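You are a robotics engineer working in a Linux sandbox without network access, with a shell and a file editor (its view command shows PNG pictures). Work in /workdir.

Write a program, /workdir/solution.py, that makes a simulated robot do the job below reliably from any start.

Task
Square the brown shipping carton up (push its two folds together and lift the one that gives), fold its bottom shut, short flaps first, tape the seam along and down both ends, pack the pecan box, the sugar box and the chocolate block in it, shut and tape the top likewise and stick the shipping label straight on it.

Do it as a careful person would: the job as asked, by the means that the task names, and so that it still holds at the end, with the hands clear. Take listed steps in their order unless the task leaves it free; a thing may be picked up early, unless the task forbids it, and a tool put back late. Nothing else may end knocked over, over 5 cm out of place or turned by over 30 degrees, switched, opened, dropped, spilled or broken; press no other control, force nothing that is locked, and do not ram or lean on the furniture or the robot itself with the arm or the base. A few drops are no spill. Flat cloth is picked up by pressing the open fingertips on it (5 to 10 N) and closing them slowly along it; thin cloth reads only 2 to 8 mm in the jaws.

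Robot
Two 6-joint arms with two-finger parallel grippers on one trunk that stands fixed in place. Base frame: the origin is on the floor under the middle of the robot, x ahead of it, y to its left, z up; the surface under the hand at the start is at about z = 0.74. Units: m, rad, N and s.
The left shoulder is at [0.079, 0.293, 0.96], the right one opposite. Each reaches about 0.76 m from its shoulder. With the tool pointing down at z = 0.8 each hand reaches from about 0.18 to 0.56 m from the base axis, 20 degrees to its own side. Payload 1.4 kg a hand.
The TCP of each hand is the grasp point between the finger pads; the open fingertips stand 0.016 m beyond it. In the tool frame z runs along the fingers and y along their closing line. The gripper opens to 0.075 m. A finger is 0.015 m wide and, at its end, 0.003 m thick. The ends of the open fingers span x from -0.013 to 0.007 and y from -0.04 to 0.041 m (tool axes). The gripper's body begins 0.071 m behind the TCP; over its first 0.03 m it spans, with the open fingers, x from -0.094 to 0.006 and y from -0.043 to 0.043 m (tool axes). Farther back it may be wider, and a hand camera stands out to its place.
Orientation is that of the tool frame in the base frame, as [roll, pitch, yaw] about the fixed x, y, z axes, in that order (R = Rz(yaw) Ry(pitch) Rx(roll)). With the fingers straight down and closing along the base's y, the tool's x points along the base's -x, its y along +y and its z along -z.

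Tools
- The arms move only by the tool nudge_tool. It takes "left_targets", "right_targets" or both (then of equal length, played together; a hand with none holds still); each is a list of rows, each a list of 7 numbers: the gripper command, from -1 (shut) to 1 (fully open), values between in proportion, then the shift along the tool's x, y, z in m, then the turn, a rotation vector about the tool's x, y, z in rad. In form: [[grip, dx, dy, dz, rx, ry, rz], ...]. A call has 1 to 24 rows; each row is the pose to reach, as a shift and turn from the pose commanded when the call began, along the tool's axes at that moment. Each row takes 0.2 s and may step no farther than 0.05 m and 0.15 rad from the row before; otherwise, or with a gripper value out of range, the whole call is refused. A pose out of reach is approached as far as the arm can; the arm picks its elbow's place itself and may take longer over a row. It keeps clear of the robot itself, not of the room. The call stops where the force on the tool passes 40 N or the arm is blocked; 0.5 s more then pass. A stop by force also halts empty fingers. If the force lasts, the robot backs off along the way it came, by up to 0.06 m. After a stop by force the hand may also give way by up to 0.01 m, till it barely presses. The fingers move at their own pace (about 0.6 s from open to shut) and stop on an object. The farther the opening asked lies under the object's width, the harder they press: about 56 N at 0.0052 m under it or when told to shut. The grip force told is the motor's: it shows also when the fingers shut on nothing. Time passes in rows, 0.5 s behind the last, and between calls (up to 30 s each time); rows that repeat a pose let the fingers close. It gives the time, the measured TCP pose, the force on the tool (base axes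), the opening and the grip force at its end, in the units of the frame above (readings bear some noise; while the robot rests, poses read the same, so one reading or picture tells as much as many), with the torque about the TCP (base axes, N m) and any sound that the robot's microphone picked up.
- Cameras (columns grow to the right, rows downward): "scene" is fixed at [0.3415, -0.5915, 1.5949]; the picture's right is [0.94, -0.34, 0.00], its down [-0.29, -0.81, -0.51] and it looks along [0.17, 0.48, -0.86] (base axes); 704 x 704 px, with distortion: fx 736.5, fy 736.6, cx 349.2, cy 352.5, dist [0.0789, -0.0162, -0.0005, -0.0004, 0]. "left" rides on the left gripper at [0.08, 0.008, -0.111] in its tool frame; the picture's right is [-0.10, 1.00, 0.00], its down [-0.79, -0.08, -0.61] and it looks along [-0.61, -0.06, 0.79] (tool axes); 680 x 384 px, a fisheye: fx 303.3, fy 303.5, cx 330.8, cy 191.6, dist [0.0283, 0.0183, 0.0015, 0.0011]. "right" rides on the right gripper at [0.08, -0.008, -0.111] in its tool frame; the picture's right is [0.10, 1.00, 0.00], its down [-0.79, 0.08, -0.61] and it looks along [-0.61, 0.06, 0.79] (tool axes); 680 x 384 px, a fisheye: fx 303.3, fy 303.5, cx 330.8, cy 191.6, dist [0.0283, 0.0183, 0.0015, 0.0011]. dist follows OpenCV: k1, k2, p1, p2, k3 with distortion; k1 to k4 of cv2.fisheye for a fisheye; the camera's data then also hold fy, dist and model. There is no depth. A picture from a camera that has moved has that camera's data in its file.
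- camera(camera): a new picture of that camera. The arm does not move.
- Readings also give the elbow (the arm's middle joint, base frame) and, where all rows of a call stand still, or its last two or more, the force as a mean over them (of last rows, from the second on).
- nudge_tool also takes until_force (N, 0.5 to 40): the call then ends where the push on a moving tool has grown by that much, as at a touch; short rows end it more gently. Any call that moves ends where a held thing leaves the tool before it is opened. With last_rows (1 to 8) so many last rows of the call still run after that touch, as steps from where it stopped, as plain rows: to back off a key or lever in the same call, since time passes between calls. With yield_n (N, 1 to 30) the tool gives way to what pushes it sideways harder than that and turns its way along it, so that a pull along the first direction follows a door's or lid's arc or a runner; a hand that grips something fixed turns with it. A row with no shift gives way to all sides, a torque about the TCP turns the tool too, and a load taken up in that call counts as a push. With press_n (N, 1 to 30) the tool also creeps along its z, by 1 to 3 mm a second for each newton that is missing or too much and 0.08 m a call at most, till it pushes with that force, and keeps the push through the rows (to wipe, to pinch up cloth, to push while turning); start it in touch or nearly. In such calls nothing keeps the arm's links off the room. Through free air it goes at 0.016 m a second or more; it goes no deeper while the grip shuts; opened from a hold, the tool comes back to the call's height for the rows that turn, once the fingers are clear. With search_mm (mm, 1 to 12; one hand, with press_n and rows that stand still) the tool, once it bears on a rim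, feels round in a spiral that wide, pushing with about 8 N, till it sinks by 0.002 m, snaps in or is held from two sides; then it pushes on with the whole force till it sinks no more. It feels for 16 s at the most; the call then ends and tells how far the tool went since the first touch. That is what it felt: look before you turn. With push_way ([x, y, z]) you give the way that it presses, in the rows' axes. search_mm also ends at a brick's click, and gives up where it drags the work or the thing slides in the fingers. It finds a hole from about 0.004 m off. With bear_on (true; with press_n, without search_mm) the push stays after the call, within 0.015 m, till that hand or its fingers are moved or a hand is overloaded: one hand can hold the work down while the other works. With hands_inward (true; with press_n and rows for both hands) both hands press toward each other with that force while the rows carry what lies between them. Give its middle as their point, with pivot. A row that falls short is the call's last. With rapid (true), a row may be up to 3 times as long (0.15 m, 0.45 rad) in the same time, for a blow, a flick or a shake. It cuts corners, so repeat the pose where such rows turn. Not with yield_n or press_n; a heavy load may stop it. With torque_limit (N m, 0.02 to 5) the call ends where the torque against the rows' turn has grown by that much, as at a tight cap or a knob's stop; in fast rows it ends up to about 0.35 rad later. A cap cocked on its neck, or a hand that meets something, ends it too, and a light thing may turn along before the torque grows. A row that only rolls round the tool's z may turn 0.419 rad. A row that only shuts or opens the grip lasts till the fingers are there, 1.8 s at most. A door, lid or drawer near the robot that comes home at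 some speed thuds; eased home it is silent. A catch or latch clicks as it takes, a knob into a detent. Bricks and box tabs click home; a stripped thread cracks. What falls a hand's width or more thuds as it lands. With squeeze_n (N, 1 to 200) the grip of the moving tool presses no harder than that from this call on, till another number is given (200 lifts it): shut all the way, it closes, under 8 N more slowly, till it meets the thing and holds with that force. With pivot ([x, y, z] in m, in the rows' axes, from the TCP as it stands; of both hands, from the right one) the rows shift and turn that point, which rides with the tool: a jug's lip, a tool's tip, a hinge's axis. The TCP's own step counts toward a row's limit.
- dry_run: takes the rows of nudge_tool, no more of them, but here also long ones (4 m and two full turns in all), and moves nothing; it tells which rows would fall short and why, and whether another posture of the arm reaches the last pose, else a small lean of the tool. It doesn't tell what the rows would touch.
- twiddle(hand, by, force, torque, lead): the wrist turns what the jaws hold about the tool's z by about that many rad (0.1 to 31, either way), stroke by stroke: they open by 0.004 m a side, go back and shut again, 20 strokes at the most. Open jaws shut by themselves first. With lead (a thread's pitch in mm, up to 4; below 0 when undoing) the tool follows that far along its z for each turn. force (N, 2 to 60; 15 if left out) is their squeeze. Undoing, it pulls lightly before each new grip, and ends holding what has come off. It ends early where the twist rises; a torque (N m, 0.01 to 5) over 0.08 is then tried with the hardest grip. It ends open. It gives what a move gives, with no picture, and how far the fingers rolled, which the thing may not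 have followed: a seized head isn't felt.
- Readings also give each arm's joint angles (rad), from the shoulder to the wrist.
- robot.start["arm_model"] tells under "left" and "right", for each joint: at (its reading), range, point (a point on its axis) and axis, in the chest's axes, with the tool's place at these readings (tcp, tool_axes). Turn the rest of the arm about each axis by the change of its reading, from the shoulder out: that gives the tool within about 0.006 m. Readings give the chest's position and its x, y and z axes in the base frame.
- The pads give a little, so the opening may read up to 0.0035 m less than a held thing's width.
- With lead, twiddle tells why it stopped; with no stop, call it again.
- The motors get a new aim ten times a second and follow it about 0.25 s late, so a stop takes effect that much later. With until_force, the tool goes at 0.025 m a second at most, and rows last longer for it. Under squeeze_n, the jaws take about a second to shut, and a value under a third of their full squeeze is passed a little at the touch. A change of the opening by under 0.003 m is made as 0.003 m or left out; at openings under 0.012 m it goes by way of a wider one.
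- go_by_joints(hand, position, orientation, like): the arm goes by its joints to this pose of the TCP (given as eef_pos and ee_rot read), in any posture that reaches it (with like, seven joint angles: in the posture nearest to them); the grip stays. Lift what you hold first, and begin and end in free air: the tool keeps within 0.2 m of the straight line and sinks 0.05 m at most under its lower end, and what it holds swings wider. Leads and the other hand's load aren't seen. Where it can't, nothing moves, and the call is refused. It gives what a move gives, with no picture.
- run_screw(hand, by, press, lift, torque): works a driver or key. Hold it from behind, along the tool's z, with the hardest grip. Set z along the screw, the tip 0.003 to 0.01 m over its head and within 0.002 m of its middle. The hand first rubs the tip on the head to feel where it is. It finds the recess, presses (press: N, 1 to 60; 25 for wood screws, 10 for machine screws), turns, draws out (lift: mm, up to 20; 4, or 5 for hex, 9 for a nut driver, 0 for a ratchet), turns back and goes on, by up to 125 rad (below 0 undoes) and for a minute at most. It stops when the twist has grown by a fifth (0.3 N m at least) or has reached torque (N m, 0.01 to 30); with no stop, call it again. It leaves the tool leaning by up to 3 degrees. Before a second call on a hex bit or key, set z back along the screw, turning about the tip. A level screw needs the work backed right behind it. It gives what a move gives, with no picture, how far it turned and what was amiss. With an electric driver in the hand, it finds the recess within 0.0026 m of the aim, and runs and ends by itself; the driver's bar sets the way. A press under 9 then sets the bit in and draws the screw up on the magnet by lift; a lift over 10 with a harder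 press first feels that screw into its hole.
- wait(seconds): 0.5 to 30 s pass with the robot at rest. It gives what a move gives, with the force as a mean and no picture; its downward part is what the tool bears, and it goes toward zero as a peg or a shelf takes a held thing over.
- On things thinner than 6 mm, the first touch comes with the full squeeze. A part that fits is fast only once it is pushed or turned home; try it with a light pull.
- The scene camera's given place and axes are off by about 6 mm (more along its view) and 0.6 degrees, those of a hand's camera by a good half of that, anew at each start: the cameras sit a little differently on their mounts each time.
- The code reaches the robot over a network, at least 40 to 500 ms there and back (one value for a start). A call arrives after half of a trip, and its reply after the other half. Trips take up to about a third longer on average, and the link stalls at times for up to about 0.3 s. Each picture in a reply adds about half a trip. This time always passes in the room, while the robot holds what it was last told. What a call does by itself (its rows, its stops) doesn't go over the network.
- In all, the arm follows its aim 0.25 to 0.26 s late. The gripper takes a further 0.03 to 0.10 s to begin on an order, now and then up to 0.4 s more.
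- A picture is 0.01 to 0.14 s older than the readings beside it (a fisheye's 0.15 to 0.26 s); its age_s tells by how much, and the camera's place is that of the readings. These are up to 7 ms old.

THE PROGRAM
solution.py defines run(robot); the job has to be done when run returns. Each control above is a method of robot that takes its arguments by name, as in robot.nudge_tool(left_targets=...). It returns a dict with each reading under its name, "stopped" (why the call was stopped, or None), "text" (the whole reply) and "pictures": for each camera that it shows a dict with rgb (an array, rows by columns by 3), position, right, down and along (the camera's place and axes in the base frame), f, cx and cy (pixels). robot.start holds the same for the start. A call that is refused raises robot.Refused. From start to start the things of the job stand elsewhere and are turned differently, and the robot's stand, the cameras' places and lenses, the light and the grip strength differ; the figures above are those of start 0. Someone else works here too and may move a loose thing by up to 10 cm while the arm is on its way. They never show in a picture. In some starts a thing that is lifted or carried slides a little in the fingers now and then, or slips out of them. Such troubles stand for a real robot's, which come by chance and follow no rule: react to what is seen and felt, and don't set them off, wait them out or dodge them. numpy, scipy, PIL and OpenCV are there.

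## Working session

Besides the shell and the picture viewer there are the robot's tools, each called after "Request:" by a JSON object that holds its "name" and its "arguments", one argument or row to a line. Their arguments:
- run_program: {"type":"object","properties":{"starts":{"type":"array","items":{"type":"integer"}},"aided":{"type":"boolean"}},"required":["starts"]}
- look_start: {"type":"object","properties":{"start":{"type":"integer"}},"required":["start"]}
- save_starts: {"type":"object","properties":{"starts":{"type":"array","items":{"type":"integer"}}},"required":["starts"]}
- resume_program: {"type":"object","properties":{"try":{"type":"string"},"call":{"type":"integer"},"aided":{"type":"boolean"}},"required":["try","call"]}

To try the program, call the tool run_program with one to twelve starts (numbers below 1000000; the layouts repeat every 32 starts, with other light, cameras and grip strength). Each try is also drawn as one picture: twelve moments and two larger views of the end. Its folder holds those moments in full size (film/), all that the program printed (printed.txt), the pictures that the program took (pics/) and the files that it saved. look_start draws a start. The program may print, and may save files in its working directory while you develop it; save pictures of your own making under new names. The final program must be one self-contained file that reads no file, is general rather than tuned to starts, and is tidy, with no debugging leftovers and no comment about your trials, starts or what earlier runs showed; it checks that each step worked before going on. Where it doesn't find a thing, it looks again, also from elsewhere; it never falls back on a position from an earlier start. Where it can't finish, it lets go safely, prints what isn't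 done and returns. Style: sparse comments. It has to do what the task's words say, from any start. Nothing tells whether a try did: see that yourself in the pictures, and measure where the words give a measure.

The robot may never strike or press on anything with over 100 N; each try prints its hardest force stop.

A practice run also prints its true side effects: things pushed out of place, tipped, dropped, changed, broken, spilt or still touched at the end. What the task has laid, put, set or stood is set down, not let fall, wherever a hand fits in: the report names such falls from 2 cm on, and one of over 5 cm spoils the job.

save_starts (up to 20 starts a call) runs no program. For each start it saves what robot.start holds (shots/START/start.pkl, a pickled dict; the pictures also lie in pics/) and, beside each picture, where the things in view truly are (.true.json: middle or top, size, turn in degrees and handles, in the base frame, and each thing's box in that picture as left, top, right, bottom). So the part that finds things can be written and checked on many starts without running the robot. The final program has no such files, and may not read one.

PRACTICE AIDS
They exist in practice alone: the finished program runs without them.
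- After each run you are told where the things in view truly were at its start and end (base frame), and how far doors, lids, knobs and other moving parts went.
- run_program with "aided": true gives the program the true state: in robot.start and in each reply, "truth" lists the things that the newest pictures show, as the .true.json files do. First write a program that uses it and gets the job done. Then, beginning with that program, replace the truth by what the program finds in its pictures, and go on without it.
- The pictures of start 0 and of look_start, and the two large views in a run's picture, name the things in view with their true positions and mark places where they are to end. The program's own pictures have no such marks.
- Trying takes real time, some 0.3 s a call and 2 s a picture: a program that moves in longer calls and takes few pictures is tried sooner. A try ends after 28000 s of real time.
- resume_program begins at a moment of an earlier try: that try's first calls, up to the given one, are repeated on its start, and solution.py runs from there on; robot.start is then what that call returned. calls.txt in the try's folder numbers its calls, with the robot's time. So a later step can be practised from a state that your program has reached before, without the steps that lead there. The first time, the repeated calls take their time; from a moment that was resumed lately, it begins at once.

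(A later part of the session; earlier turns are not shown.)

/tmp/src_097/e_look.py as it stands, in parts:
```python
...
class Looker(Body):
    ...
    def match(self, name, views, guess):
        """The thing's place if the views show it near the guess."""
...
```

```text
truly, parts that move: brown shipping carton right bottom flap turns from 90 (shut) to 0 (open) degrees: -0 at the start, -0 to 145 on the way, 89.7 at the end; brown shipping carton back bottom flap turns from 90 (shut) to 0 (open) degrees: 0 at the start, -19.3 to 90.3 on the way, 90 at the end; brown shipping carton back wall turns from 90 (shut) to 0 (open) degrees: 178 at the start, 45 to 178 on the way, 91.7 at the end; brown shipping carton back top flap turns from 90 (shut) to 0 (open) degrees: 0 at the start, -5.9 to 0.8 on the way, -0.1 at the end; brown shipping carton left bottom flap turns from 90 (shut) to 0 (open) degrees: 0 at the start, 0 to 150.6 on the way, 89.7 at the end; brown shipping carton front bottom flap turns from 90 (shut) to 0 (open) degrees: 0 at the start, -1.5 to 90.4 on the way, 90 at the end; brown shipping carton left wall turns from 90 (shut) to 0 (open) degrees: 2 at the start, 2 to 135 on the way, 88.3 at the end; brown shipping carton left top flap turns from 90 (shut) to 0 (open) degrees: 0 at the start, -1.5 to 2.3 on the way, 1.5 at the end
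97 -49 3) sk1 [10  4  6  0] 0.89 3.1 | c(402 -51 797) y2 th88 ft5 lb90
fold the top's short flaps: a short flap has not stayed down
#1045 work:2115 fold_short:1427
Not done: fold the top's short flaps; shut and tape the top; stick the label on; put the tape gun back
                                                                                                                                                                                                                                                                                                                                                                                                                                                                                                                                                                                                                                                                                                                                                                                                                                                                                                                                                                                                                                                                                                                                                                                                                                                                                                                                                                                                                                                                                                                                                                                                                                                                                                                                                                    
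wn
FAIL fold the top's short flaps: a short flap has not stayed down
FAIL handling: a flap does not go down
FAIL handling: a flap does not go down
FAIL fold the top's short flaps: a short flap has not stayed down
FAIL handling: a flap does not go down
FAIL handling: a flap does not go down
FAIL fold the top's short flaps: a short flap has not stayed down
FAIL handling: a flap does not go down
FAIL handling: a flap does not go down
FAIL fold the top's short flaps: a short flap has not stayed down
calls 1052 time 1330 real 2815

start 14: the program ran to its end; ended at 1311 s after 740 calls; force stops 3, the hardest at 40 N; side effects: none; picture: runs/097_start14/film.png
truly, at the start (base frame, m): brown shipping carton middle [0.334, 0.102, 0.742], turned -71.0 degrees; pecan box middle [0.463, 0.475, 0.762], turned 93.0 degrees; brown shipping carton inside top [0.288, 0.085, 0.823], turned -71.0 degrees; sugar box middle [0.307, -0.247, 0.762], turned -78.0 degrees; chocolate block middle [0.296, 0.389, 0.753], turned -139.0 degrees; shipping label middle [0.535, 0.335, 0.815], turned -92.0 degrees; brown shipping carton back bottom flap middle [0.297, -0.081, 0.751], turned to 0.0 degrees (shut 90.0, open 0.0); brown shipping carton front bottom flap middle [0.243, 0.07, 0.742], turned to 0.0 degrees (shut 90.0, open 0.0); brown shipping carton left bottom flap middle [0.237, 0.1, 0.748], turned to 0.0 degrees (shut 90.0, open 0.0); brown shipping carton back wall middle [0.387, -0.049, 0.751], turned to 178.0 degrees (shut 90.0, open 0.0); brown shipping carton left wall middle [0.324, 0.13, 0.748], turned to 2.0 degrees (shut 90.0, open 0.0); brown shipping carton back top flap middle [0.478, -0.017, 0.751], turned to 0.0 degrees (shut 90.0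, open 0.0); brown shipping carton front top flap middle [0.425, 0.134, 0.742], turned to 0.0 degrees (shut 90.0, open 0.0); brown shipping carton left top flap middle [0.412, 0.161, 0.748], turned to 0.0 degrees (shut 90.0, open 0.0); red tape gun middle [0.498, -0.215, 0.769], turned 15.0 degrees; label feeder middle [0.561, 0.334, 0.777], turned -92.0 degrees
truly, at the end (base frame, m): brown shipping carton middle [0.415, -0.078, 0.797], turned 152.0 degrees; shipping label middle [0.43, -0.041, 0.855], turned -118.0 degrees; brown shipping carton right top flap middle [0.388, 0.03, 0.849], turned to 89.8 degrees (shut 90.0, open 0.0); red tape gun middle [0.501, -0.212, 0.769], turned 15.0 degrees; brown shipping carton right wall middle [0.351, 0.048, 0.797], turned to 87.6 degrees (shut 90.0, open 0.0); brown shipping carton back top flap middle [0.466, 0.034, 0.853], turned to 90.0 degrees (shut 90.0, open 0.0); brown shipping carton back wall middle [0.485, 0.07, 0.797], turned to 92.4 degrees (shut 90.0, open 0.0); brown shipping carton front top flap middle [0.434, -0.042, 0.853], turned to 90.1 degrees (shut 90.0, open 0.0); brown shipping carton left top flap middle [0.512, -0.039, 0.849], turned to 89.8 degrees (shut 90.0, open 0.0); label feeder middle [0.561, 0.334, 0.777], turned -92.0 degrees; brown shipping carton left wall middle [0.549, -0.056, 0.797], turned to 87.6 degrees (shut 90.0, open 0.0)
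truly, parts that move: brown shipping carton back bottom flap turns from 90 (shut) to 0 (open) degrees: 0 at the start, -19.1 to 90.3 on the way, 90 at the end; brown shipping carton front bottom flap turns from 90 (shut) to 0 (open) degrees: 0 at the start, -1.5 to 90.5 on the way, 90 at the end; brown shipping carton left bottom flap turns from 90 (shut) to 0 (open) degrees: 0 at the start, 0 to 151.4 on the way, 89.7 at the end; brown shipping carton back wall turns from 90 (shut) to 0 (open) degrees: 178 at the start, 45 to 178 on the way, 92.4 at the end; brown shipping carton left wall turns from 90 (shut) to 0 (open) degrees: 2 at the start, 2 to 135 on the way, 87.6 at the end; brown shipping carton back top flap turns from 90 (shut) to 0 (open) degrees: 0 at the start, -8.5 to 90.3 on the way, 90 at the end; brown shipping carton front top flap turns from 90 (shut) to 0 (open) degrees: 0 at the start, -0.7 to 90.3 on the way, 90.1 at the end; brown shipping carton left top flap turns from 90 (shut) to 0 (open) degrees: 0 at the start, -2 to 145.8 on the way, 89.8 at the end
1  0] f[ 0 -1  1]
#727 saw tape gu (546 -240 61) e(2 3 1) 0.89 1.5
#729 saw tape gu (547 -240 61) e(3 3 1) 0.78 0.8
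#732 gripped tape gun 0.0218 l(329 201 980) F[-1  0  2] f[0 0 0] r(530 -302 755) F[ 0 -1  0] f[0 0 2]
#740 saw tape gu (504 -214 15) e(3 -2 0) 0.78 1.2
                                                                                                                                                                                                                                                                                                                                                                                                                                                                                                                                                                                                                                                                                                                                                                                                                                                                                                                                                                                                                                                                                                                                                                                                                                                                                                                                                                                                                                                                                                                                                                                                                                                                                                                                                                    
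ton is not square
FAIL handling: stopped in row 5 (left hand): the force on the tool passed its limit at 40 N (the readings are from after the stop); the commanded pose is now the mea
FAIL square the carton up: the carton is not square
FAIL handling: stopped in row 12 (right hand): the force on the tool passed its limit at 40 N (the readings are from after the stop); the commanded pose is now the m
FAIL square the carton up: the carton is not square
[2]
[3]
[4]
[5]
[6]
[7]
[8]
[9]
[10]
[11]
[12]
calls 740 time 1310 real 2489

start 16: the program ran to its end; ended at 703 s after 508 calls; force stops 0; side effects: none; picture: runs/097_start16/film.png
truly, at the start (base frame, m): pecan box middle [0.513, 0.363, 0.762], turned 93.0 degrees; brown shipping carton inside top [0.475, 0.1, 0.823], turned -90.0 degrees; sugar box middle [0.415, -0.25, 0.762], turned -92.0 degrees; chocolate block middle [0.426, 0.354, 0.753], turned 83.0 degrees; shipping label middle [0.618, 0.31, 0.815], turned -90.0 degrees; brown shipping carton back bottom flap middle [0.429, -0.06, 0.751], turned to 0.0 degrees (shut 90.0, open 0.0); brown shipping carton right bottom flap middle [0.433, -0.09, 0.745], turned to -0.0 degrees (shut 90.0, open 0.0); brown shipping carton left bottom flap middle [0.433, 0.13, 0.748], turned to 0.0 degrees (shut 90.0, open 0.0); brown shipping carton front bottom flap middle [0.429, 0.1, 0.742], turned to 0.0 degrees (shut 90.0, open 0.0); brown shipping carton back wall middle [0.525, -0.06, 0.751], turned to 178.0 degrees (shut 90.0, open 0.0); brown shipping carton left wall middle [0.525, 0.13, 0.748], turned to 2.0 degrees (shut 90.0, open 0.0); brown shipping carton right wall middle [0.525, -0.09, 0.745], turned to 2.0 degrees (shut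 90.0, open 0.0); label feeder middle [0.644, 0.31, 0.777], turned -90.0 degrees; brown shipping carton left top flap middle [0.617, 0.13, 0.748], turned to 0.0 degrees (shut 90.0, open 0.0); brown shipping carton back top flap middle [0.621, -0.06, 0.751], turned to 0.0 degrees (shut 90.0, open 0.0); brown shipping carton right top flap middle [0.617, -0.09, 0.745], turned to -0.0 degrees (shut 90.0, open 0.0)
truly, at the end (base frame, m): brown shipping carton middle [0.357, -0.119, 0.876], turned -24.0 degrees; pecan box middle [0.513, 0.363, 0.762], turned 93.0 degrees; brown shipping carton inside top [0.391, -0.044, 0.926], turned -24.0 degrees; sugar box middle [0.415, -0.25, 0.762], turned -92.0 degrees; chocolate block middle [0.426, 0.354, 0.753], turned 83.0 degrees; shipping label middle [0.618, 0.31, 0.815], turned -90.0 degrees; brown shipping carton left bottom flap middle [0.326, -0.014, 0.927], turned to 91.2 degrees (shut 90.0, open 0.0); brown shipping carton front bottom flap middle [0.374, -0.082, 0.932], turned to 90.2 degrees (shut 90.0, open 0.0); brown shipping carton back bottom flap middle [0.407, -0.006, 0.932], turned to 90.3 degrees (shut 90.0, open 0.0); brown shipping carton left wall middle [0.289, 0.003, 0.876], turned to 90.4 degrees (shut 90.0, open 0.0); brown shipping carton back wall middle [0.424, 0.031, 0.876], turned to 89.6 degrees (shut 90.0, open 0.0); brown shipping carton right bottom flap middle [0.455, -0.074, 0.928], turned to 90.8 degrees (shut 90.0, open 0.0); brown shipping carton front top flap middle [0.357, -0.12, 0.78], turned to -2.2 degrees (shut 90.0, open 0.0); brown shipping carton left top flap middle [0.29, 0.002, 0.784], turned to 1.3 degrees (shut 90.0, open 0.0); brown shipping carton right wall middle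 [0.493, -0.09, 0.876], turned to 90.4 degrees (shut 90.0, open 0.0); brown shipping carton back top flap middle [0.424, 0.03, 0.78], turned to 0.9 degrees (shut 90.0, open 0.0)
truly, parts that move: brown shipping carton back bottom flap turns from 90 (shut) to 0 (open) degrees: 0 at the start, -42.9 to 90.4 on the way, 90.3 at the end; brown shipping carton right bottom flap turns from 90 (shut) to 0 (open) degrees: -0 at the start, -0 to 149.8 on the way, 90.8 at the end; brown shipping carton left bottom flap turns from 90 (shut) to 0 (open) degrees: 0 at the start, 0 to 150.2 on the way, 91.2 at the end; brown shipping carton front bottom flap turns from 90 (shut) to 0 (open) degrees: 0 at the start, -28.4 to 90.4 on the way, 90.2 at the end; brown shipping carton back wall turns from 90 (shut) to 0 (open) degrees: 178 at the start, 45 to 178 on the way, 89.6 at the end; brown shipping carton left wall turns from 90 (shut) to 0 (open) degrees: 2 at the start, 2 to 135 on the way, 90.4 at the end; brown shipping carton right wall turns from 90 (shut) to 0 (open) degrees: 2 at the start, 2 to 135 on the way, 90.4 at the end; brown shipping carton left top flap turns from 90 (shut) to 0 (open) degrees: 0 at the start, -3.5 to 2.3 on the way, 1.3 at the end
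turn the carton over: the carton is not upright
#501 work:2115 turn_over:1477
Not done: turn the carton over; pack the pecan box; pack the sugar box; pack the chocolate block; fold the top's short flaps; shut and tape the top; stick the label on; put the tape gun back
                                                                                                                                                                                                                                                                                                                                                                                                                                                                                                                                                                                                                                                                                                                                                                                                                                                                                                                                                                                                                                                                                                                                                                                                                                                                                                                                                                                                                                                                                                                                                                                                                                                                                                                                                                    
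 not upright
FAIL handling: the right hand has no free way to [ 0.31 -0.14  0.89]
FAIL turn the carton over: the carton is not upright
FAIL handling: the right hand has no free way to [ 0.31 -0.14  0.89]
FAIL turn the carton over: the carton is not upright
FAIL handling: the right hand has no free way to [ 0.31 -0.14  0.89]
FAIL turn the carton over: the carton is not upright
FAIL handling: the right hand has no free way to [ 0.31 -0.14  0.89]
FAIL turn the carton over: the carton is not upright
calls 508 time 703 real 1387

start 19: the program ran to its end; ended at 1230 s after 619 calls; force stops 0; side effects: none; picture: runs/097_start19/film.png
truly, at the start (base frame, m): brown shipping carton middle [0.413, -0.019, 0.742], turned -81.0 degrees; pecan box middle [0.305, 0.321, 0.762], turned 175.0 degrees; brown shipping carton inside top [0.364, -0.027, 0.823], turned -81.0 degrees; sugar box middle [0.26, -0.221, 0.762], turned 91.0 degrees; chocolate block middle [0.365, 0.206, 0.753], turned -107.0 degrees; shipping label middle [0.458, 0.232, 0.815], turned -89.0 degrees; brown shipping carton front bottom flap middle [0.318, -0.034, 0.742], turned to 0.0 degrees (shut 90.0, open 0.0); brown shipping carton left bottom flap middle [0.317, -0.004, 0.748], turned to 0.0 degrees (shut 90.0, open 0.0); brown shipping carton back bottom flap middle [0.343, -0.192, 0.751], turned to 0.0 degrees (shut 90.0, open 0.0); brown shipping carton left wall middle [0.408, 0.011, 0.748], turned to 2.0 degrees (shut 90.0, open 0.0); brown shipping carton right bottom flap middle [0.351, -0.221, 0.745], turned to -0.0 degrees (shut 90.0, open 0.0); brown shipping carton back wall middle [0.438, -0.177, 0.751], turned to 178.0 degrees (shut 90.0, open 0.0);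 brown shipping carton right wall middle [0.442, -0.207, 0.745], turned to 2.0 degrees (shut 90.0, open 0.0); label feeder middle [0.484, 0.233, 0.777], turned -89.0 degrees; brown shipping carton left top flap middle [0.5, 0.025, 0.748], turned to 0.0 degrees (shut 90.0, open 0.0); brown shipping carton front top flap middle [0.508, -0.004, 0.742], turned to 0.0 degrees (shut 90.0, open 0.0)
truly, at the end (base frame, m): brown shipping carton middle [0.427, -0.085, 0.797], turned 154.0 degrees; shipping label middle [0.444, -0.04, 0.855], turned -117.0 degrees; red tape gun middle [0.551, -0.441, 0.769], turned 1.0 degrees; brown shipping carton right top flap middle [0.397, 0.023, 0.849], turned to 89.8 degrees (shut 90.0, open 0.0); brown shipping carton right wall middle [0.36, 0.04, 0.797], turned to 87.6 degrees (shut 90.0, open 0.0); brown shipping carton back top flap middle [0.476, 0.028, 0.853], turned to 90.0 degrees (shut 90.0, open 0.0); label feeder middle [0.485, 0.233, 0.777], turned -89.0 degrees; brown shipping carton back wall middle [0.494, 0.065, 0.797], turned to 92.4 degrees (shut 90.0, open 0.0); brown shipping carton front top flap middle [0.445, -0.048, 0.853], turned to 90.1 degrees (shut 90.0, open 0.0); brown shipping carton left top flap middle [0.524, -0.043, 0.849], turned to 89.8 degrees (shut 90.0, open 0.0); brown shipping carton front bottom flap middle [0.445, -0.048, 0.742], turned to 90.0 degrees (shut 90.0, open 0.0); brown shipping carton left wall middle [0.561, -0.059, 0.797], turned to 87.6 degrees (shut 90.0, open 0.0)
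truly, parts that move: brown shipping carton front bottom flap turns from 90 (shut) to 0 (open) degrees: 0 at the start, -0.2 to 90.5 on the way, 90 at the end; brown shipping carton left bottom flap turns from 90 (shut) to 0 (open) degrees: 0 at the start, 0 to 148.9 on the way, 89.7 at the end; brown shipping carton back bottom flap turns from 90 (shut) to 0 (open) degrees: 0 at the start, -20.2 to 90.3 on the way, 90 at the end; brown shipping carton left wall turns from 90 (shut) to 0 (open) degrees: 2 at the start, 2 to 135 on the way, 87.6 at the end; brown shipping carton right bottom flap turns from 90 (shut) to 0 (open) degrees: -0 at the start, -0 to 151.4 on the way, 89.7 at the end; brown shipping carton back wall turns from 90 (shut) to 0 (open) degrees: 178 at the start, 45 to 178 on the way, 92.4 at the end; brown shipping carton right wall turns from 90 (shut) to 0 (open) degrees: 2 at the start, 2 to 135 on the way, 87.6 at the end; brown shipping carton left top flap turns from 90 (shut) to 0 (open) degrees: 0 at the start, -1.4 to 145.7 on the way, 89.8 at the end
1] f[0 0 0]
#605 saw tape gu (512 -433 38) e(-20 -7 -1) 0.85 1.8
#607 saw tape gu (508 -433 39) e(-24 -7 0) 0.76 0.9
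#611 gripped tape gun 0.0218 l(328 189 984) F[0 0 1] f[0 0 0] r(467 -488 755) F[ 0  0 -1] f[0 0 0]
#619 saw tape gu (532 -452 1) e(-19 -11 0) 0.80 1.6
                                                                                                                                                                                                                                                                                                                                                                                                                                                                                                                                                                                                                                                                                                                                                                                                                                                                                                                                                                                                                                                                                                                                                                                                                                                                                                                                                                                                                                                                                                                                                                                                                                                                                                                                                                                                                                                                                                                                                                                                                                                                                                                                                                                                                                  
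[0]
[1]
[2]
[3]
[4]
[5]
[6]
[7]
[8]
[9]
[10]
[11]
[12]
calls 619 time 1228 real 2475

start 13: the program ran to its end; ended at 1122 s after 631 calls; force stops 0; side effects: kit carton left bottom is still touched; kit carton right bottom is still touched; picture: runs/097_start13/film.png
truly, at the start (base frame, m): brown shipping carton middle [0.442, -0.057, 0.742], turned -105.0 degrees; pecan box middle [0.477, 0.201, 0.762], turned -85.0 degrees; brown shipping carton inside top [0.394, -0.044, 0.823], turned -105.0 degrees; sugar box middle [0.389, -0.401, 0.762], turned -75.0 degrees; chocolate block middle [0.381, 0.245, 0.753], turned 59.0 degrees; shipping label middle [0.593, 0.225, 0.815], turned -60.0 degrees; brown shipping carton back bottom flap middle [0.308, -0.186, 0.751], turned to 0.0 degrees (shut 90.0, open 0.0); brown shipping carton back wall middle [0.401, -0.211, 0.751], turned to 178.0 degrees (shut 90.0, open 0.0); brown shipping carton back top flap middle [0.494, -0.236, 0.751], turned to 0.0 degrees (shut 90.0, open 0.0); brown shipping carton front bottom flap middle [0.349, -0.032, 0.742], turned to 0.0 degrees (shut 90.0, open 0.0); brown shipping carton left bottom flap middle [0.361, -0.004, 0.748], turned to 0.0 degrees (shut 90.0, open 0.0); brown shipping carton left wall middle [0.45, -0.028, 0.748], turned to 2.0 degrees (shut 90.0, open 0.0); brown shipping carton front top flap middle [0.535, -0.082, 0.742], turned to 0.0 degrees (shut 90.0, open 0.0); brown shipping carton left top flap middle [0.539, -0.052, 0.748], turned to 0.0 degrees (shut 90.0, open 0.0); label feeder middle [0.615, 0.238, 0.777], turned -60.0 degrees; leaflet middle [0.756, -0.083, 0.873], turned -99.0 degrees
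truly, at the end (base frame, m): brown shipping carton middle [0.244, 0.033, 0.734], turned -90.0 degrees; pecan box middle [0.483, 0.215, 0.762], turned -85.0 degrees; sugar box middle [0.389, -0.401, 0.762], turned -75.0 degrees; chocolate block middle [0.381, 0.245, 0.753], turned 59.0 degrees; shipping label middle [0.593, 0.225, 0.815], turned -60.0 degrees; brown shipping carton left top flap middle [0.315, 0.141, 0.835], turned to 0.0 degrees (shut 90.0, open 0.0); brown shipping carton back top flap middle [0.3, 0.026, 0.915], turned to 1.2 degrees (shut 90.0, open 0.0); brown shipping carton left wall middle [0.225, 0.141, 0.814], turned to 87.6 degrees (shut 90.0, open 0.0); brown shipping carton right top flap middle [0.315, -0.082, 0.835], turned to 0.6 degrees (shut 90.0, open 0.0); brown shipping carton back wall middle [0.206, 0.026, 0.894], turned to 92.4 degrees (shut 90.0, open 0.0); brown shipping carton right wall middle [0.225, -0.083, 0.814], turned to 87.6 degrees (shut 90.0, open 0.0); brown shipping carton left bottom flap middle [0.175, 0.101, 0.801], turned to 90.6 degrees (shut 90.0, open 0.0); brown shipping carton back bottom flap middle [0.115, 0.026, 0.897], turned to -37.0 degrees (shut 90.0, open 0.0); brown shipping carton right bottom flap middle [0.174, -0.042, 0.804], turned to 90.0 degrees (shut 90.0, open 0.0); label feeder middle [0.615, 0.238, 0.777], turned -60.0 degrees; brown shipping carton front top flap middle [0.337, 0.033, 0.757], turned to 0.4 degrees (shut 90.0, open 0.0)
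truly, parts that move: brown shipping carton back bottom flap turns from 90 (shut) to 0 (open) degrees: 0 at the start, -78.1 to 0.2 on the way, -37 at the end; brown shipping carton back wall turns from 90 (shut) to 0 (open) degrees: 178 at the start, 45.9 to 178 on the way, 92.4 at the end; brown shipping carton back top flap turns from 90 (shut) to 0 (open) degrees: 0 at the start, -5.4 to 8.5 on the way, 1.2 at the end; brown shipping carton front bottom flap turns from 90 (shut) to 0 (open) degrees: 0 at the start, -46.3 to 5.6 on the way, -31.6 at the end; brown shipping carton left bottom flap turns from 90 (shut) to 0 (open) degrees: 0 at the start, 0 to 154.4 on the way, 90.6 at the end; brown shipping carton left wall turns from 90 (shut) to 0 (open) degrees: 2 at the start, 2 to 134 on the way, 87.6 at the end; brown shipping carton front top flap turns from 90 (shut) to 0 (open) degrees: 0 at the start, 0 to 11.2 on the way, 0.4 at the end; brown shipping carton left top flap turns from 90 (shut) to 0 (open) degrees: 0 at the start, 0 to 0 on the way, 0 at the end
al:1805 __exit__:162 handling:1045 see_carton:1019
Not done: shut and tape the bottom; turn the carton over; pack the pecan box; pack the sugar box; pack the chocolate block; fold the top's short flaps; shut and tape the top; stick the label on; put the tape gun back
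                                                                                                                                                                                                                                                                                                                                                                                                                                                                                                                                                                                                                                                                                                                                                                                                                                                                                                                                                                                                                                                                                                                                                                                                                                                                                                                                                                                                                                                                                                                                                                                                                                                                                                                                                                    
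ected
FAIL handling: the tape does not take
FAIL shut and tape the bottom: the carton is not as expected
FAIL handling: the tape does not take
FAIL shut and tape the bottom: the carton is not as expected
FAIL handling: the tape does not take
FAIL shut and tape the bottom: the carton is not as expected
FAIL handling: the tape does not take
FAIL shut and tape the bottom: the carton is not as expected
FAIL handling: the tape does not take
FAIL shut and tape the bottom: the carton is not as expected
calls 631 time 1121 real 2414

start 17: the program ran to its end; ended at 959 s after 649 calls; force stops 0; side effects: kit carton front bottom is still touched; picture: runs/097_start17/film.png
truly, at the start (base frame, m): brown shipping carton middle [0.48, -0.054, 0.742], turned -100.0 degrees; pecan box middle [0.491, 0.196, 0.762], turned -67.0 degrees; brown shipping carton inside top [0.431, -0.046, 0.823], turned -100.0 degrees; sugar box middle [0.366, -0.37, 0.762], turned -79.0 degrees; chocolate block middle [0.354, 0.227, 0.753], turned 33.0 degrees; shipping label middle [0.62, 0.229, 0.815], turned -95.0 degrees; brown shipping carton back bottom flap middle [0.358, -0.195, 0.751], turned to 0.0 degrees (shut 90.0, open 0.0); brown shipping carton front bottom flap middle [0.385, -0.038, 0.742], turned to 0.0 degrees (shut 90.0, open 0.0); brown shipping carton left bottom flap middle [0.394, -0.009, 0.748], turned to 0.0 degrees (shut 90.0, open 0.0); brown shipping carton back wall middle [0.453, -0.212, 0.751], turned to 178.0 degrees (shut 90.0, open 0.0); brown shipping carton left wall middle [0.485, -0.024, 0.748], turned to 2.0 degrees (shut 90.0, open 0.0); brown shipping carton back top flap middle [0.548, -0.228, 0.751], turned to 0.0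 degrees (shut 90.0, open 0.0); brown shipping carton front top flap middle [0.575, -0.07, 0.742], turned to 0.0 degrees (shut 90.0, open 0.0); brown shipping carton left top flap middle [0.576, -0.04, 0.748], turned to 0.0 degrees (shut 90.0, open 0.0); label feeder middle [0.646, 0.227, 0.777], turned -95.0 degrees; red tape gun middle [0.574, -0.389, 0.769], turned 0.0 degrees
truly, at the end (base frame, m): brown shipping carton middle [0.252, -0.025, 0.794], turned -90.0 degrees; pecan box middle [0.492, 0.2, 0.762], turned -66.0 degrees; brown shipping carton inside top [0.241, -0.025, 0.889], turned -90.0 degrees; sugar box middle [0.366, -0.37, 0.762], turned -79.0 degrees; chocolate block middle [0.359, 0.245, 0.753], turned 24.0 degrees; shipping label middle [0.62, 0.229, 0.815], turned -95.0 degrees; brown shipping carton right wall middle [0.286, -0.14, 0.868], turned to 87.6 degrees (shut 90.0, open 0.0); brown shipping carton right bottom flap middle [0.239, -0.1, 0.891], turned to 90.0 degrees (shut 90.0, open 0.0); brown shipping carton left wall middle [0.286, 0.083, 0.869], turned to 87.6 degrees (shut 90.0, open 0.0); brown shipping carton back bottom flap middle [0.234, -0.032, 0.987], turned to -7.0 degrees (shut 90.0, open 0.0); brown shipping carton right top flap middle [0.37, -0.139, 0.83], turned to 1.4 degrees (shut 90.0, open 0.0); brown shipping carton back wall middle [0.32, -0.032, 0.943], turned to 92.4 degrees (shut 90.0, open 0.0); brown shipping carton left top flap middle [0.37, 0.084, 0.83], turned to -1.4 degrees (shut 90.0, open 0.0); brown shipping carton left bottom flap middle [0.24, 0.043, 0.887], turned to 93.6 degrees (shut 90.0, open 0.0); brown shipping carton back top flap middle [0.407, -0.032, 0.902], turned to 1.6 degrees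 (shut 90.0, open 0.0); brown shipping carton front bottom flap middle [0.173, -0.025, 0.846], turned to 20.7 degrees (shut 90.0, open 0.0)
truly, parts that move: brown shipping carton back bottom flap turns from 90 (shut) to 0 (open) degrees: 0 at the start, -74.2 to 5.2 on the way, -7 at the end; brown shipping carton front bottom flap turns from 90 (shut) to 0 (open) degrees: 0 at the start, -40.7 to 55.1 on the way, 20.7 at the end; brown shipping carton left bottom flap turns from 90 (shut) to 0 (open) degrees: 0 at the start, 0 to 158.4 on the way, 93.6 at the end; brown shipping carton back wall turns from 90 (shut) to 0 (open) degrees: 178 at the start, 45 to 178 on the way, 92.4 at the end; brown shipping carton left wall turns from 90 (shut) to 0 (open) degrees: 2 at the start, 2 to 135 on the way, 87.6 at the end; brown shipping carton back top flap turns from 90 (shut) to 0 (open) degrees: 0 at the start, -3.3 to 13.5 on the way, 1.6 at the end; brown shipping carton front top flap turns from 90 (shut) to 0 (open) degrees: 0 at the start, 0 to 11.6 on the way, 3 at the end; brown shipping carton left top flap turns from 90 (shut) to 0 (open) degrees: 0 at the start, -2 to 0 on the way, -1.4 at the end
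eal:1805 __exit__:162 handling:1045 see_carton:1019
Not done: shut and tape the bottom; turn the carton over; pack the pecan box; pack the sugar box; pack the chocolate block; fold the top's short flaps; shut and tape the top; stick the label on; put the tape gun back
                                                                                                                                                                                                                                                                                                                                                                                                                                                                                                                                                                                                                                                                                                                                                                                                                                                                                                                                                                                                                                                                                                                                                                                                                                                                                                                                                                                                                                                                                                                                                                                                                                                                                                                                                                    
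ected
FAIL handling: the tape does not take
FAIL shut and tape the bottom: the carton is not as expected
FAIL handling: the tape does not take
FAIL shut and tape the bottom: the carton is not as expected
FAIL handling: the tape does not take
FAIL shut and tape the bottom: the carton is not as expected
FAIL handling: the tape does not take
FAIL shut and tape the bottom: the carton is not as expected
FAIL handling: the tape does not take
FAIL shut and tape the bottom: the carton is not as expected
calls 649 time 959 real 2257

start 18: the program ran to its end; ended at 1130 s after 682 calls; force stops 1, the hardest at 40 N; side effects: none; picture: runs/097_start18/film.png
truly, at the start (base frame, m): brown shipping carton middle [0.486, 0.114, 0.742], turned -81.0 degrees; pecan box middle [0.493, 0.371, 0.762], turned -100.0 degrees; brown shipping carton inside top [0.437, 0.106, 0.823], turned -81.0 degrees; sugar box middle [0.36, -0.228, 0.762], turned -84.0 degrees; chocolate block middle [0.372, 0.381, 0.753], turned 146.0 degrees; shipping label middle [0.592, 0.346, 0.815], turned -86.0 degrees; brown shipping carton back bottom flap middle [0.417, -0.059, 0.751], turned to 0.0 degrees (shut 90.0, open 0.0); brown shipping carton front bottom flap middle [0.391, 0.098, 0.742], turned to 0.0 degrees (shut 90.0, open 0.0); brown shipping carton left bottom flap middle [0.39, 0.129, 0.748], turned to 0.0 degrees (shut 90.0, open 0.0); brown shipping carton back wall middle [0.512, -0.044, 0.751], turned to 178.0 degrees (shut 90.0, open 0.0); brown shipping carton left wall middle [0.481, 0.144, 0.748], turned to 2.0 degrees (shut 90.0, open 0.0); brown shipping carton back top flap middle [0.607, -0.028, 0.751], turned to 0.0 degrees (shut 90.0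, open 0.0); brown shipping carton front top flap middle [0.581, 0.13, 0.742], turned to 0.0 degrees (shut 90.0, open 0.0); brown shipping carton left top flap middle [0.573, 0.159, 0.748], turned to 0.0 degrees (shut 90.0, open 0.0); red tape gun middle [0.552, -0.304, 0.769], turned 14.0 degrees
truly, at the end (base frame, m): brown shipping carton middle [0.415, -0.079, 0.797], turned 153.0 degrees; shipping label middle [0.429, -0.04, 0.855], turned -118.0 degrees; brown shipping carton right top flap middle [0.386, 0.029, 0.849], turned to 89.8 degrees (shut 90.0, open 0.0); red tape gun middle [0.552, -0.3, 0.769], turned 14.0 degrees; brown shipping carton right wall middle [0.349, 0.046, 0.797], turned to 87.6 degrees (shut 90.0, open 0.0); brown shipping carton back top flap middle [0.465, 0.034, 0.853], turned to 90.0 degrees (shut 90.0, open 0.0); brown shipping carton back wall middle [0.483, 0.07, 0.797], turned to 92.4 degrees (shut 90.0, open 0.0); brown shipping carton front top flap middle [0.434, -0.042, 0.853], turned to 90.1 degrees (shut 90.0, open 0.0); brown shipping carton back bottom flap middle [0.465, 0.034, 0.742], turned to 90.0 degrees (shut 90.0, open 0.0); brown shipping carton left top flap middle [0.512, -0.037, 0.849], turned to 89.8 degrees (shut 90.0, open 0.0); label feeder middle [0.618, 0.348, 0.777], turned -86.0 degrees; brown shipping carton left wall middle [0.549, -0.054, 0.797], turned to 87.6 degrees (shut 90.0, open 0.0)
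truly, parts that move: brown shipping carton back bottom flap turns from 90 (shut) to 0 (open) degrees: 0 at the start, -16.7 to 90.3 on the way, 90 at the end; brown shipping carton front bottom flap turns from 90 (shut) to 0 (open) degrees: 0 at the start, -1.5 to 90.4 on the way, 90 at the end; brown shipping carton left bottom flap turns from 90 (shut) to 0 (open) degrees: 0 at the start, 0 to 151.7 on the way, 89.7 at the end; brown shipping carton back wall turns from 90 (shut) to 0 (open) degrees: 178 at the start, 45 to 178 on the way, 92.4 at the end; brown shipping carton left wall turns from 90 (shut) to 0 (open) degrees: 2 at the start, 2 to 135 on the way, 87.6 at the end; brown shipping carton back top flap turns from 90 (shut) to 0 (open) degrees: 0 at the start, -3.3 to 90.3 on the way, 90 at the end; brown shipping carton front top flap turns from 90 (shut) to 0 (open) degrees: 0 at the start, -1.3 to 90.3 on the way, 90.1 at the end; brown shipping carton left top flap turns from 90 (shut) to 0 (open) degrees: 0 at the start, -1.5 to 144 on the way, 89.8 at the end
0 -1] f[1 0 2]
#668 saw tape gu (541 -309 52) e(-1 -1 0) 0.84 1.9
#670 saw tape gu (541 -306 53) e(-1 2 1) 0.80 0.9
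#674 gripped tape gun 0.0218 l(327 203 979) F[-2  0  4] f[1 1 0] r(513 -368 756) F[0 0 0] f[ 0 -1  1]
#682 saw tape gu (552 -304 14) e(0 -4 0) 0.76 2.1
                                                                                                                                                                                                                                                                                                                                                                                                                                                                                                                                                                                                                                                                                                                                                                                                                                                                                                                                                                                                                                                                                                                                                                                                                                                                                                                                                                                                                                                                                                                                                                                                                                                                                                                                                                                                                                                                                                                                                                                                        
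[0]
[1]
FAIL handling: stopped in row 3 (right hand): the force on the tool passed its limit at 40 N (the readings are from after the stop); the commanded pose is now the me
FAIL square the carton up: the carton is not square
[2]
[3]
[4]
[5]
[6]
[7]
[8]
[9]
[10]
[11]
[12]
calls 682 time 1130 real 2304
```

```bash
cd /workdir; for n in 13 17; do echo == $n; awk '/^CK 4swivelled/{c++} c==1' runs/097_start$n/printed.txt | grep -v "^#[0-9]* off\|saw tape\|     l(" | head -42 | cut -c1-190; done
```

```text
== 13
CK 4swivelled call 151 time 315 real 587
#156 saw k (447 -7 63) sk0 [90 90 -2 -4] 0.76 3.3 | c(449 -13 876) y63 th87 bb-5 lb90 rb89
#159 shoved 0 0 r 0.051 slid 0.0 0
#160 shoved 24 27 r 0.097 slid 0.0 0
#161 shoved 51 52 r 0.075 slid 0.0 0
#162 shoved 76 81 r 0.061 slid 0.0 0
#163 shoved 90 95 r 0.049 slid 0.0 0
#170 shoved 0 0 r 0.072 slid 0.0 0
#171 shoved 24 20 r 0.088 slid 0.016 0
#172 shoved 44 35 r 0.082 slid 0.027 0
#173 shoved 59 54 r 0.075 slid 0.029 0
#174 shoved 78 61 r 0.079 slid 0.032 0
#175 shoved 85 63 r 0.081 slid 0.032 0
#176 stiff c(368 -116 892) y45 th87 tilt9 bb-37 bt-5 fb-34 ft3 lb151 rb89 
#177 shoved 87 71 r 0.087 slid 0.029 3
#178 shoved 90 71 r 0.089 slid 0.026 0
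#179 stiff c(370 -124 888) y48 th87 tilt6 bb-37 bt-4 fb-34 lb154 rb89 
#180 shoved 90 72 r 0.088 slid 0.026 3
#188 saw k (405 98 33) sk0 [90 90 60 45] 0.21 3.3 | c(349 74 963) y30 th87 tilt43 bb-43 fb-34 lb93 rb89
#193 saw k (324 -84 43) sk0 [90 90 56 51] 0.06 3.2 | c(301 17 961) y59 th87 tilt43 bb-42 fb-34 lb93 rb89
#198 saw k (319 62 106) sk0 [90 90 58 62] 0.16 2.5 | c(365 112 928) y14 th87 tilt43 bb-38 fb-34 lb93 rb89
shut and tape the bottom: the carton is not as expected
#198 work:2115 seal:1802 fold_long:1432 __exit__:148 handling:1045 see_carton:1019
CK 4held call 205 time 412 real 842
#215 gripped tape gun 0.0219 c(231 25 813) y0 th87 tilt18 bb-37 lb91 rb90 pec(483 215 762) y-85 t0 sug(389 -401 762) y-75 t0 cho(381 245 753) y59 t0
#230 gripped tape gun 0.0219 c(231 25 813) y0 th87 tilt18 bb-37 lb91 rb90 pec(483 215 762) y-85 t0 sug(389 -401 762) y-75 t0 cho(381 245 753) y59 t0
#235 in hand [ 0.001 -0.001  0.002 -0.536] 0.953 0.256
#240 saw k (444 -35 72) sk0 [90 90 56 55] 0.05 2.0 | c(231 25 813) y0 th87 tilt18 bb-37 fb-32 lb91 rb90
#240 saw k (300 58 37) sk0 [90 90 55 55] 0.07 1.4 | c(231 25 813) y0 th87 tilt18 bb-37 fb-32 lb91 rb90
#242 spanned c(230 25 813) y0 th87 tilt18 bb-37 bt8 fb-32 lb91 
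#243 stroke [-0.15  0.02 85.    0.    0.  ] e (3 1 2) F [-0.6  0.1 -0. ] 
#244 sighted [-0. -0.  0.] [0.] 0.049 0.0
#245 stroke [-0.146 -0.046 85.     0.     0.   ] e (0 -1 -2) F [-0.5 -0.   0.3] 
#246 stroke [-0.14  -0.046 85.     0.     0.   ] e (-2 -1 -2) F [-0.2 -0.   0.3] 
#247 stroke [-0.126 -0.046 85.     2.     0.3  ] e (-2 30 -4) F [-0.2  0.1  0.1] 
#248 stroke [-0.126 -0.046 85.     6.     0.3  ] e (-10 95 -9) F [-0.2  0.   0.4] 
#249 roller true (300 -34 14) b96 s-2 est (-10 -31 -55) c(230 25 813) y0 th87 tilt18 bb-37 bt8 fb-32 lb91
#250 stroke [-0.126 -0.03  85.     6.     0.7  ] e (-2 93 -5) F [-0.6 -0.1  0.2] 
#251 stroke [-0.146 -0.03  85.     0.     0.   ] e (9 1 14) F [-0.1  0.1  0.3] 
#252 stroke [-0.146 -0.046 85.     0.     0.   ] e (3 -1 8) F [ 0.4  0.2 -0.1] 
#253 stroke [-0.14  -0.046 85.     0.     0.   ] e (1 -1 6) F [0.6 0.2 0. ] 
#254 stroke [-0.126 -0.046 85.     2.     0.3  ] e (-2 30 -9) F [0.1 0.1 0.4] 
== 17
CK 4swivelled call 176 time 318 real 664
#181 saw k (438 -17 64) sk-1 [90 90 -2 -3] 0.77 3.2 | c(438 -9 876) y65 th87 bb-3 lb92 rb92
#184 shoved 0 0 r 0.051 slid 0.0 0
#185 shoved 24 27 r 0.095 slid 0.0 0
#186 shoved 51 51 r 0.076 slid 0.0 0
#187 shoved 75 71 r 0.07 slid 0.0 0
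#188 shoved 90 95 r 0.057 slid 0.0 0
#194 shoved 0 0 r 0.067 slid 0.0 0
#195 shoved 24 24 r 0.083 slid 0.009 0
#196 shoved 48 33 r 0.075 slid 0.025 0
#197 shoved 57 39 r 0.067 slid 0.036 0
#198 stiff c(396 -92 895) y47 th87 tilt13 bb-53 fb-33 ft12 lb155 rb91 
#199 shoved 63 63 r 0.067 slid 0.037 3
#200 shoved 87 75 r 0.086 slid 0.03 0
#201 shoved 90 78 r 0.085 slid 0.025 0
#209 saw k (379 106 31) sk0 [90 90 55 43] 0.31 2.7 | c(336 74 956) y31 th87 tilt41 bb-42 fb-32 lb95 rb91
#214 saw k (314 9 59) sk-1 [90 90 57 52] 0.16 2.4 | c(293 17 954) y60 th87 tilt41 bb-41 fb-32 lb95 rb91
#219 saw k (363 50 54) sk0 [90 90 47 57] 0.10 2.7 | c(346 108 925) y16 th87 tilt37 bb-33 fb-32 lb95 rb91
shut and tape the bottom: the carton is not as expected
#219 work:2115 seal:1802 fold_long:1432 __exit__:148 handling:1045 see_carton:1019
CK 4held call 226 time 396 real 872
#237 gripped tape gun 0.0219 c(308 6 886) y12 th87 tilt36 bb-33 fb-29 lb94 rb91 pec(492 200 762) y-66 t0 sug(366 -370 762) y-79 t0 cho(359 245 753) y24 t0
#252 gripped tape gun 0.0219 c(308 6 886) y12 th87 tilt36 bb-33 fb-29 lb94 rb91 pec(492 200 762) y-66 t0 sug(366 -370 762) y-79 t0 cho(359 245 753) y24 t0
#256 in hand [-0.001 -0.001  0.     1.199] 0.967 0.24
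#261 saw k (454 -43 58) sk-1 [90 90 55 55] 0.07 2.0 | c(303 1 886) y11 th87 tilt33 bb-29 fb-23 lb94 rb91
#261 saw k (346 -4 34) sk-2 [90 90 56 55] 0.18 1.4 | c(303 1 886) y11 th87 tilt33 bb-29 fb-23 lb94 rb91
#263 spanned c(299 2 878) y12 th87 tilt32 bb5 lb94 
#264 stroke [-0.15  0.02 85.    0.    0.  ] e (-1 -4 0) F [0.3 0.3 0.2] 
#265 sighted [ 0.002 -0.009  0.007] [-0.] 0.109 0.233
#266 stroke [-0.146 -0.046 85.     0.     0.   ] e (-1 0 -2) F [-0.2  0.3  0.5] 
#267 stroke [-0.14  -0.046 85.     0.     0.   ] e (-1 0 0) F [-0.3  0.3  0.7] 
#268 stroke [-0.126 -0.046 85.     2.     0.3  ] e (-1 32 -3) F [ 0.1  0.1 -0. ] 
#269 stroke [-0.126 -0.046 85.     6.     0.3  ] e (-3 82 -1) F [-0.1  0.9 -1.3] 
#270 roller true (221 -52 -36) b97 s-6 est (-3 -44 -47) c(299 2 877) y12 th87 tilt32 bb5 lb94 rb91
#271 stroke [-0.126 -0.03  85.     6.     0.7  ] e (-4 93 -8) F [-0.6 -0.  -0.3] 
#272 stroke [-0.146 -0.03  85.     0.     0.   ] e (6 6 11) F [ 0.1  0.  -0.1] 
#273 stroke [-0.146 -0.046 85.     0.     0.   ] e (1 -2 7) F [0.8 0.4 0.1] 
#274 stroke [-0.14  -0.046 85.     0.     0.   ] e (2 -2 5) F [ 0.6  0.2 -0.3] 
#275 stroke [-0.126 -0.046 85.     2.     0.3  ] e (-2 30 -8) F [ 0.5  0.2 -0.4] 
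#276 stroke [-0.126 -0.046 85.     9.     0.3  ] e (0 99 6) F [-1.   2.4 -3.7] 
#277 roller true (210 -39 -29) b99 s-5 est (0 -26 -40) c(298 2 877) y12 th87 tilt32 bb5 lb94 rb91
#278 stroke [-0.126 -0.03  85.     9.     0.7  ] e (-1 111 -3) F [-1.2  1.6 -2.1] 
```

```bash
cd /workdir; cat > /tmp/sh.py <<'EOF'
import sys,re
for n in sys.argv[2:]:
    print('==',n); line=''; c=0
    for l in open(f'runs/{sys.argv[1]}_start{n}/printed.txt'):
        m=re.match(r'#(\d+) shoved (\d+) (\d+) r ([\d.]+) slid ([\d.]+) (\d+)',l)
        if m:
            if m[2] and (not line or int(m[1])>last+3):
                if line: print(line)
                line='#%s '%m[1]; c+=1
            last=int(m[1]); line+='%s>%s r%d%s%s | '%(m[2],m[3],float(m[4])*1e3,' s%d'%(float(m[5])*1e3) if float(m[5])>0.002 else '',' +'+m[6] if m[6]!='0' else '')
            if c>7: line=''; break
    print(line)
EOF
python3 /tmp/sh.py 097 8 10 11 12 14 16 18 19 | cut -c1-260
```

```text
== 8
#172 0>0 r52 | 24>24 r83 | 48>46 r71 | 70>68 r67 | 90>87 r65 | 
#181 0>0 r54 | 24>28 r72 | 52>53 r76 | 77>77 r78 | 90>89 r74 | 
#460 0>0 r52 | 24>28 r99 | 52>50 r80 | 74>68 r75 | 90>77 r72 | 
#469 0>0 r54 | 24>29 r70 | 53>55 r51 | 79>84 r44 s3 | 90>95 r43 s4 | 
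== 10
#159 0>0 r52 | 24>25 r84 | 49>48 r72 | 72>69 r70 | 90>90 r68 | 
#168 0>0 r51 | 24>26 r70 | 50>51 r69 | 75>74 r73 | 90>90 r71 | 
#447 0>0 r53 | 24>16 r55 | 40>32 r55 | 56>52 r59 | 76>74 r60 | 90>88 r60 | 
#457 0>0 r52 | 24>24 r66 | 48>50 r66 | 74>76 r65 | 90>91 r63 | 
== 11
#159 0>0 r52 | 24>24 r84 | 48>45 r72 | 69>69 r64 | 90>88 r62 | 
#168 0>0 r54 | 24>25 r70 | 49>51 r71 | 75>74 r72 | 90>88 r70 | 
#462 0>0 r52 | 24>16 r56 | 40>36 r59 | 60>56 r60 | 80>80 r59 | 90>88 r58 | 
#472 0>0 r53 | 24>24 r67 | 48>49 r66 | 73>74 r65 | 90>88 r63 | 
== 12
#159 0>0 r53 | 24>25 r91 | 49>50 r78 | 74>66 r77 | 90>78 r72 | 
#168 0>0 r52 | 24>29 r84 | 53>58 r78 | 82>87 r68 | 90>95 r51 s10 | 
#217 18>12 r54 | 36>33 r58 | 57>57 r57 | 81>85 r56 | 90>90 r53 | 
#226 45>24 r45 | 48>29 r46 +3 | 53>35 r46 s3 +6 | 59>44 r48 s3 +6 | 68>61 r52 s3 +6 | 85>75 r52 s3 | 90>80 r52 s3 | 
#482 0>0 r56 | 24>3 r56 s3 | 27>5 r56 s4 +3 | 29>7 r56 s5 +6 | 31>7 r56 s5 +6 | 31>7 r56 s5 +6 | 31>7 r56 s5 +6 | 31>7 r56 s5 +6 | 31>7 r56 s5 +6 | 31>7 r56 s5 +6 | 31>7 r56 s5 +6 | 31>7 r56 s5 +6 | 31>7 r56 s5 +6 | 31>7 r56 s5 +6 | 
#514 0>0 r56 | 24>6 r56 | 30>7 r55 | 31>8 r55 +3 | 32>9 r55 +6 | 33>9 r55 +6 | 33>9 r55 +6 | 33>9 r55 +6 | 33>9 r55 +6 | 33>9 r55 +6 | 33>9 r55 +6 | 33>9 r55 +6 | 33>9 r56 +6 | 33>9 r55 +6 | 
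#583 0>0 r56 | 24>4 r55 s3 | 28>6 r55 s3 +3 | 30>8 r55 s3 +6 | 32>8 r55 s3 +6 | 32>8 r55 s3 +6 | 32>8 r55 s3 +6 | 32>8 r55 s3 +6 | 32>8 r55 s3 +6 | 32>8 r55 s3 +6 | 32>8 r55 s3 +6 | 32>8 r55 s3 +6 | 32>8 r55 s3 +6 | 32>8 r55 s3 +6 | 

== 14
#262 0>0 r53 | 24>24 r84 | 48>44 r77 | 68>64 r75 | 88>85 r73 | 90>92 r62 | 
#272 0>0 r49 | 24>29 r65 | 53>46 r48 s4 | 70>63 r52 s8 | 87>86 r57 s8 | 90>90 r55 s8 | 
#566 0>0 r53 | 24>24 r81 | 48>45 r82 | 69>61 r81 | 85>75 r81 | 90>83 r71 | 
#576 0>0 r48 | 24>25 r64 | 49>53 r65 | 77>80 r66 | 90>90 r64 | 
== 16
#159 0>0 r52 | 24>27 r99 | 51>53 r75 | 77>73 r70 | 90>78 r69 | 
#271 45>36 r43 | 60>48 r47 | 72>63 r50 s3 | 87>85 r53 | 90>90 r52 | 
#280 0>0 r53 | 24>26 r75 | 50>47 r78 | 71>65 r77 | 89>82 r72 | 90>85 r67 | 
== 18
#207 0>0 r54 | 24>24 r82 | 48>43 r70 | 67>64 r66 | 88>87 r64 | 90>88 r58 s4 | 
#217 0>0 r50 | 24>27 r67 | 51>52 r70 | 76>77 r72 | 90>89 r70 | 
#506 0>0 r54 | 24>23 r76 | 47>43 r75 | 67>60 r73 | 84>76 r72 | 90>85 r67 | 
#516 0>0 r50 | 24>24 r64 | 48>51 r64 | 75>80 r63 | 90>90 r61 | 
== 19
#164 0>0 r53 | 24>24 r83 | 48>45 r70 | 69>67 r66 | 90>87 r64 | 
#173 0>0 r52 | 24>28 r71 | 52>53 r77 | 77>77 r78 | 90>90 r74 | 
#445 0>0 r54 | 24>23 r77 | 47>44 r76 | 68>61 r74 | 85>78 r73 | 90>86 r67 | 
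#455 0>0 r52 | 24>25 r68 | 49>51 r70 | 75>75 r70 | 90>90 r68 | 
```

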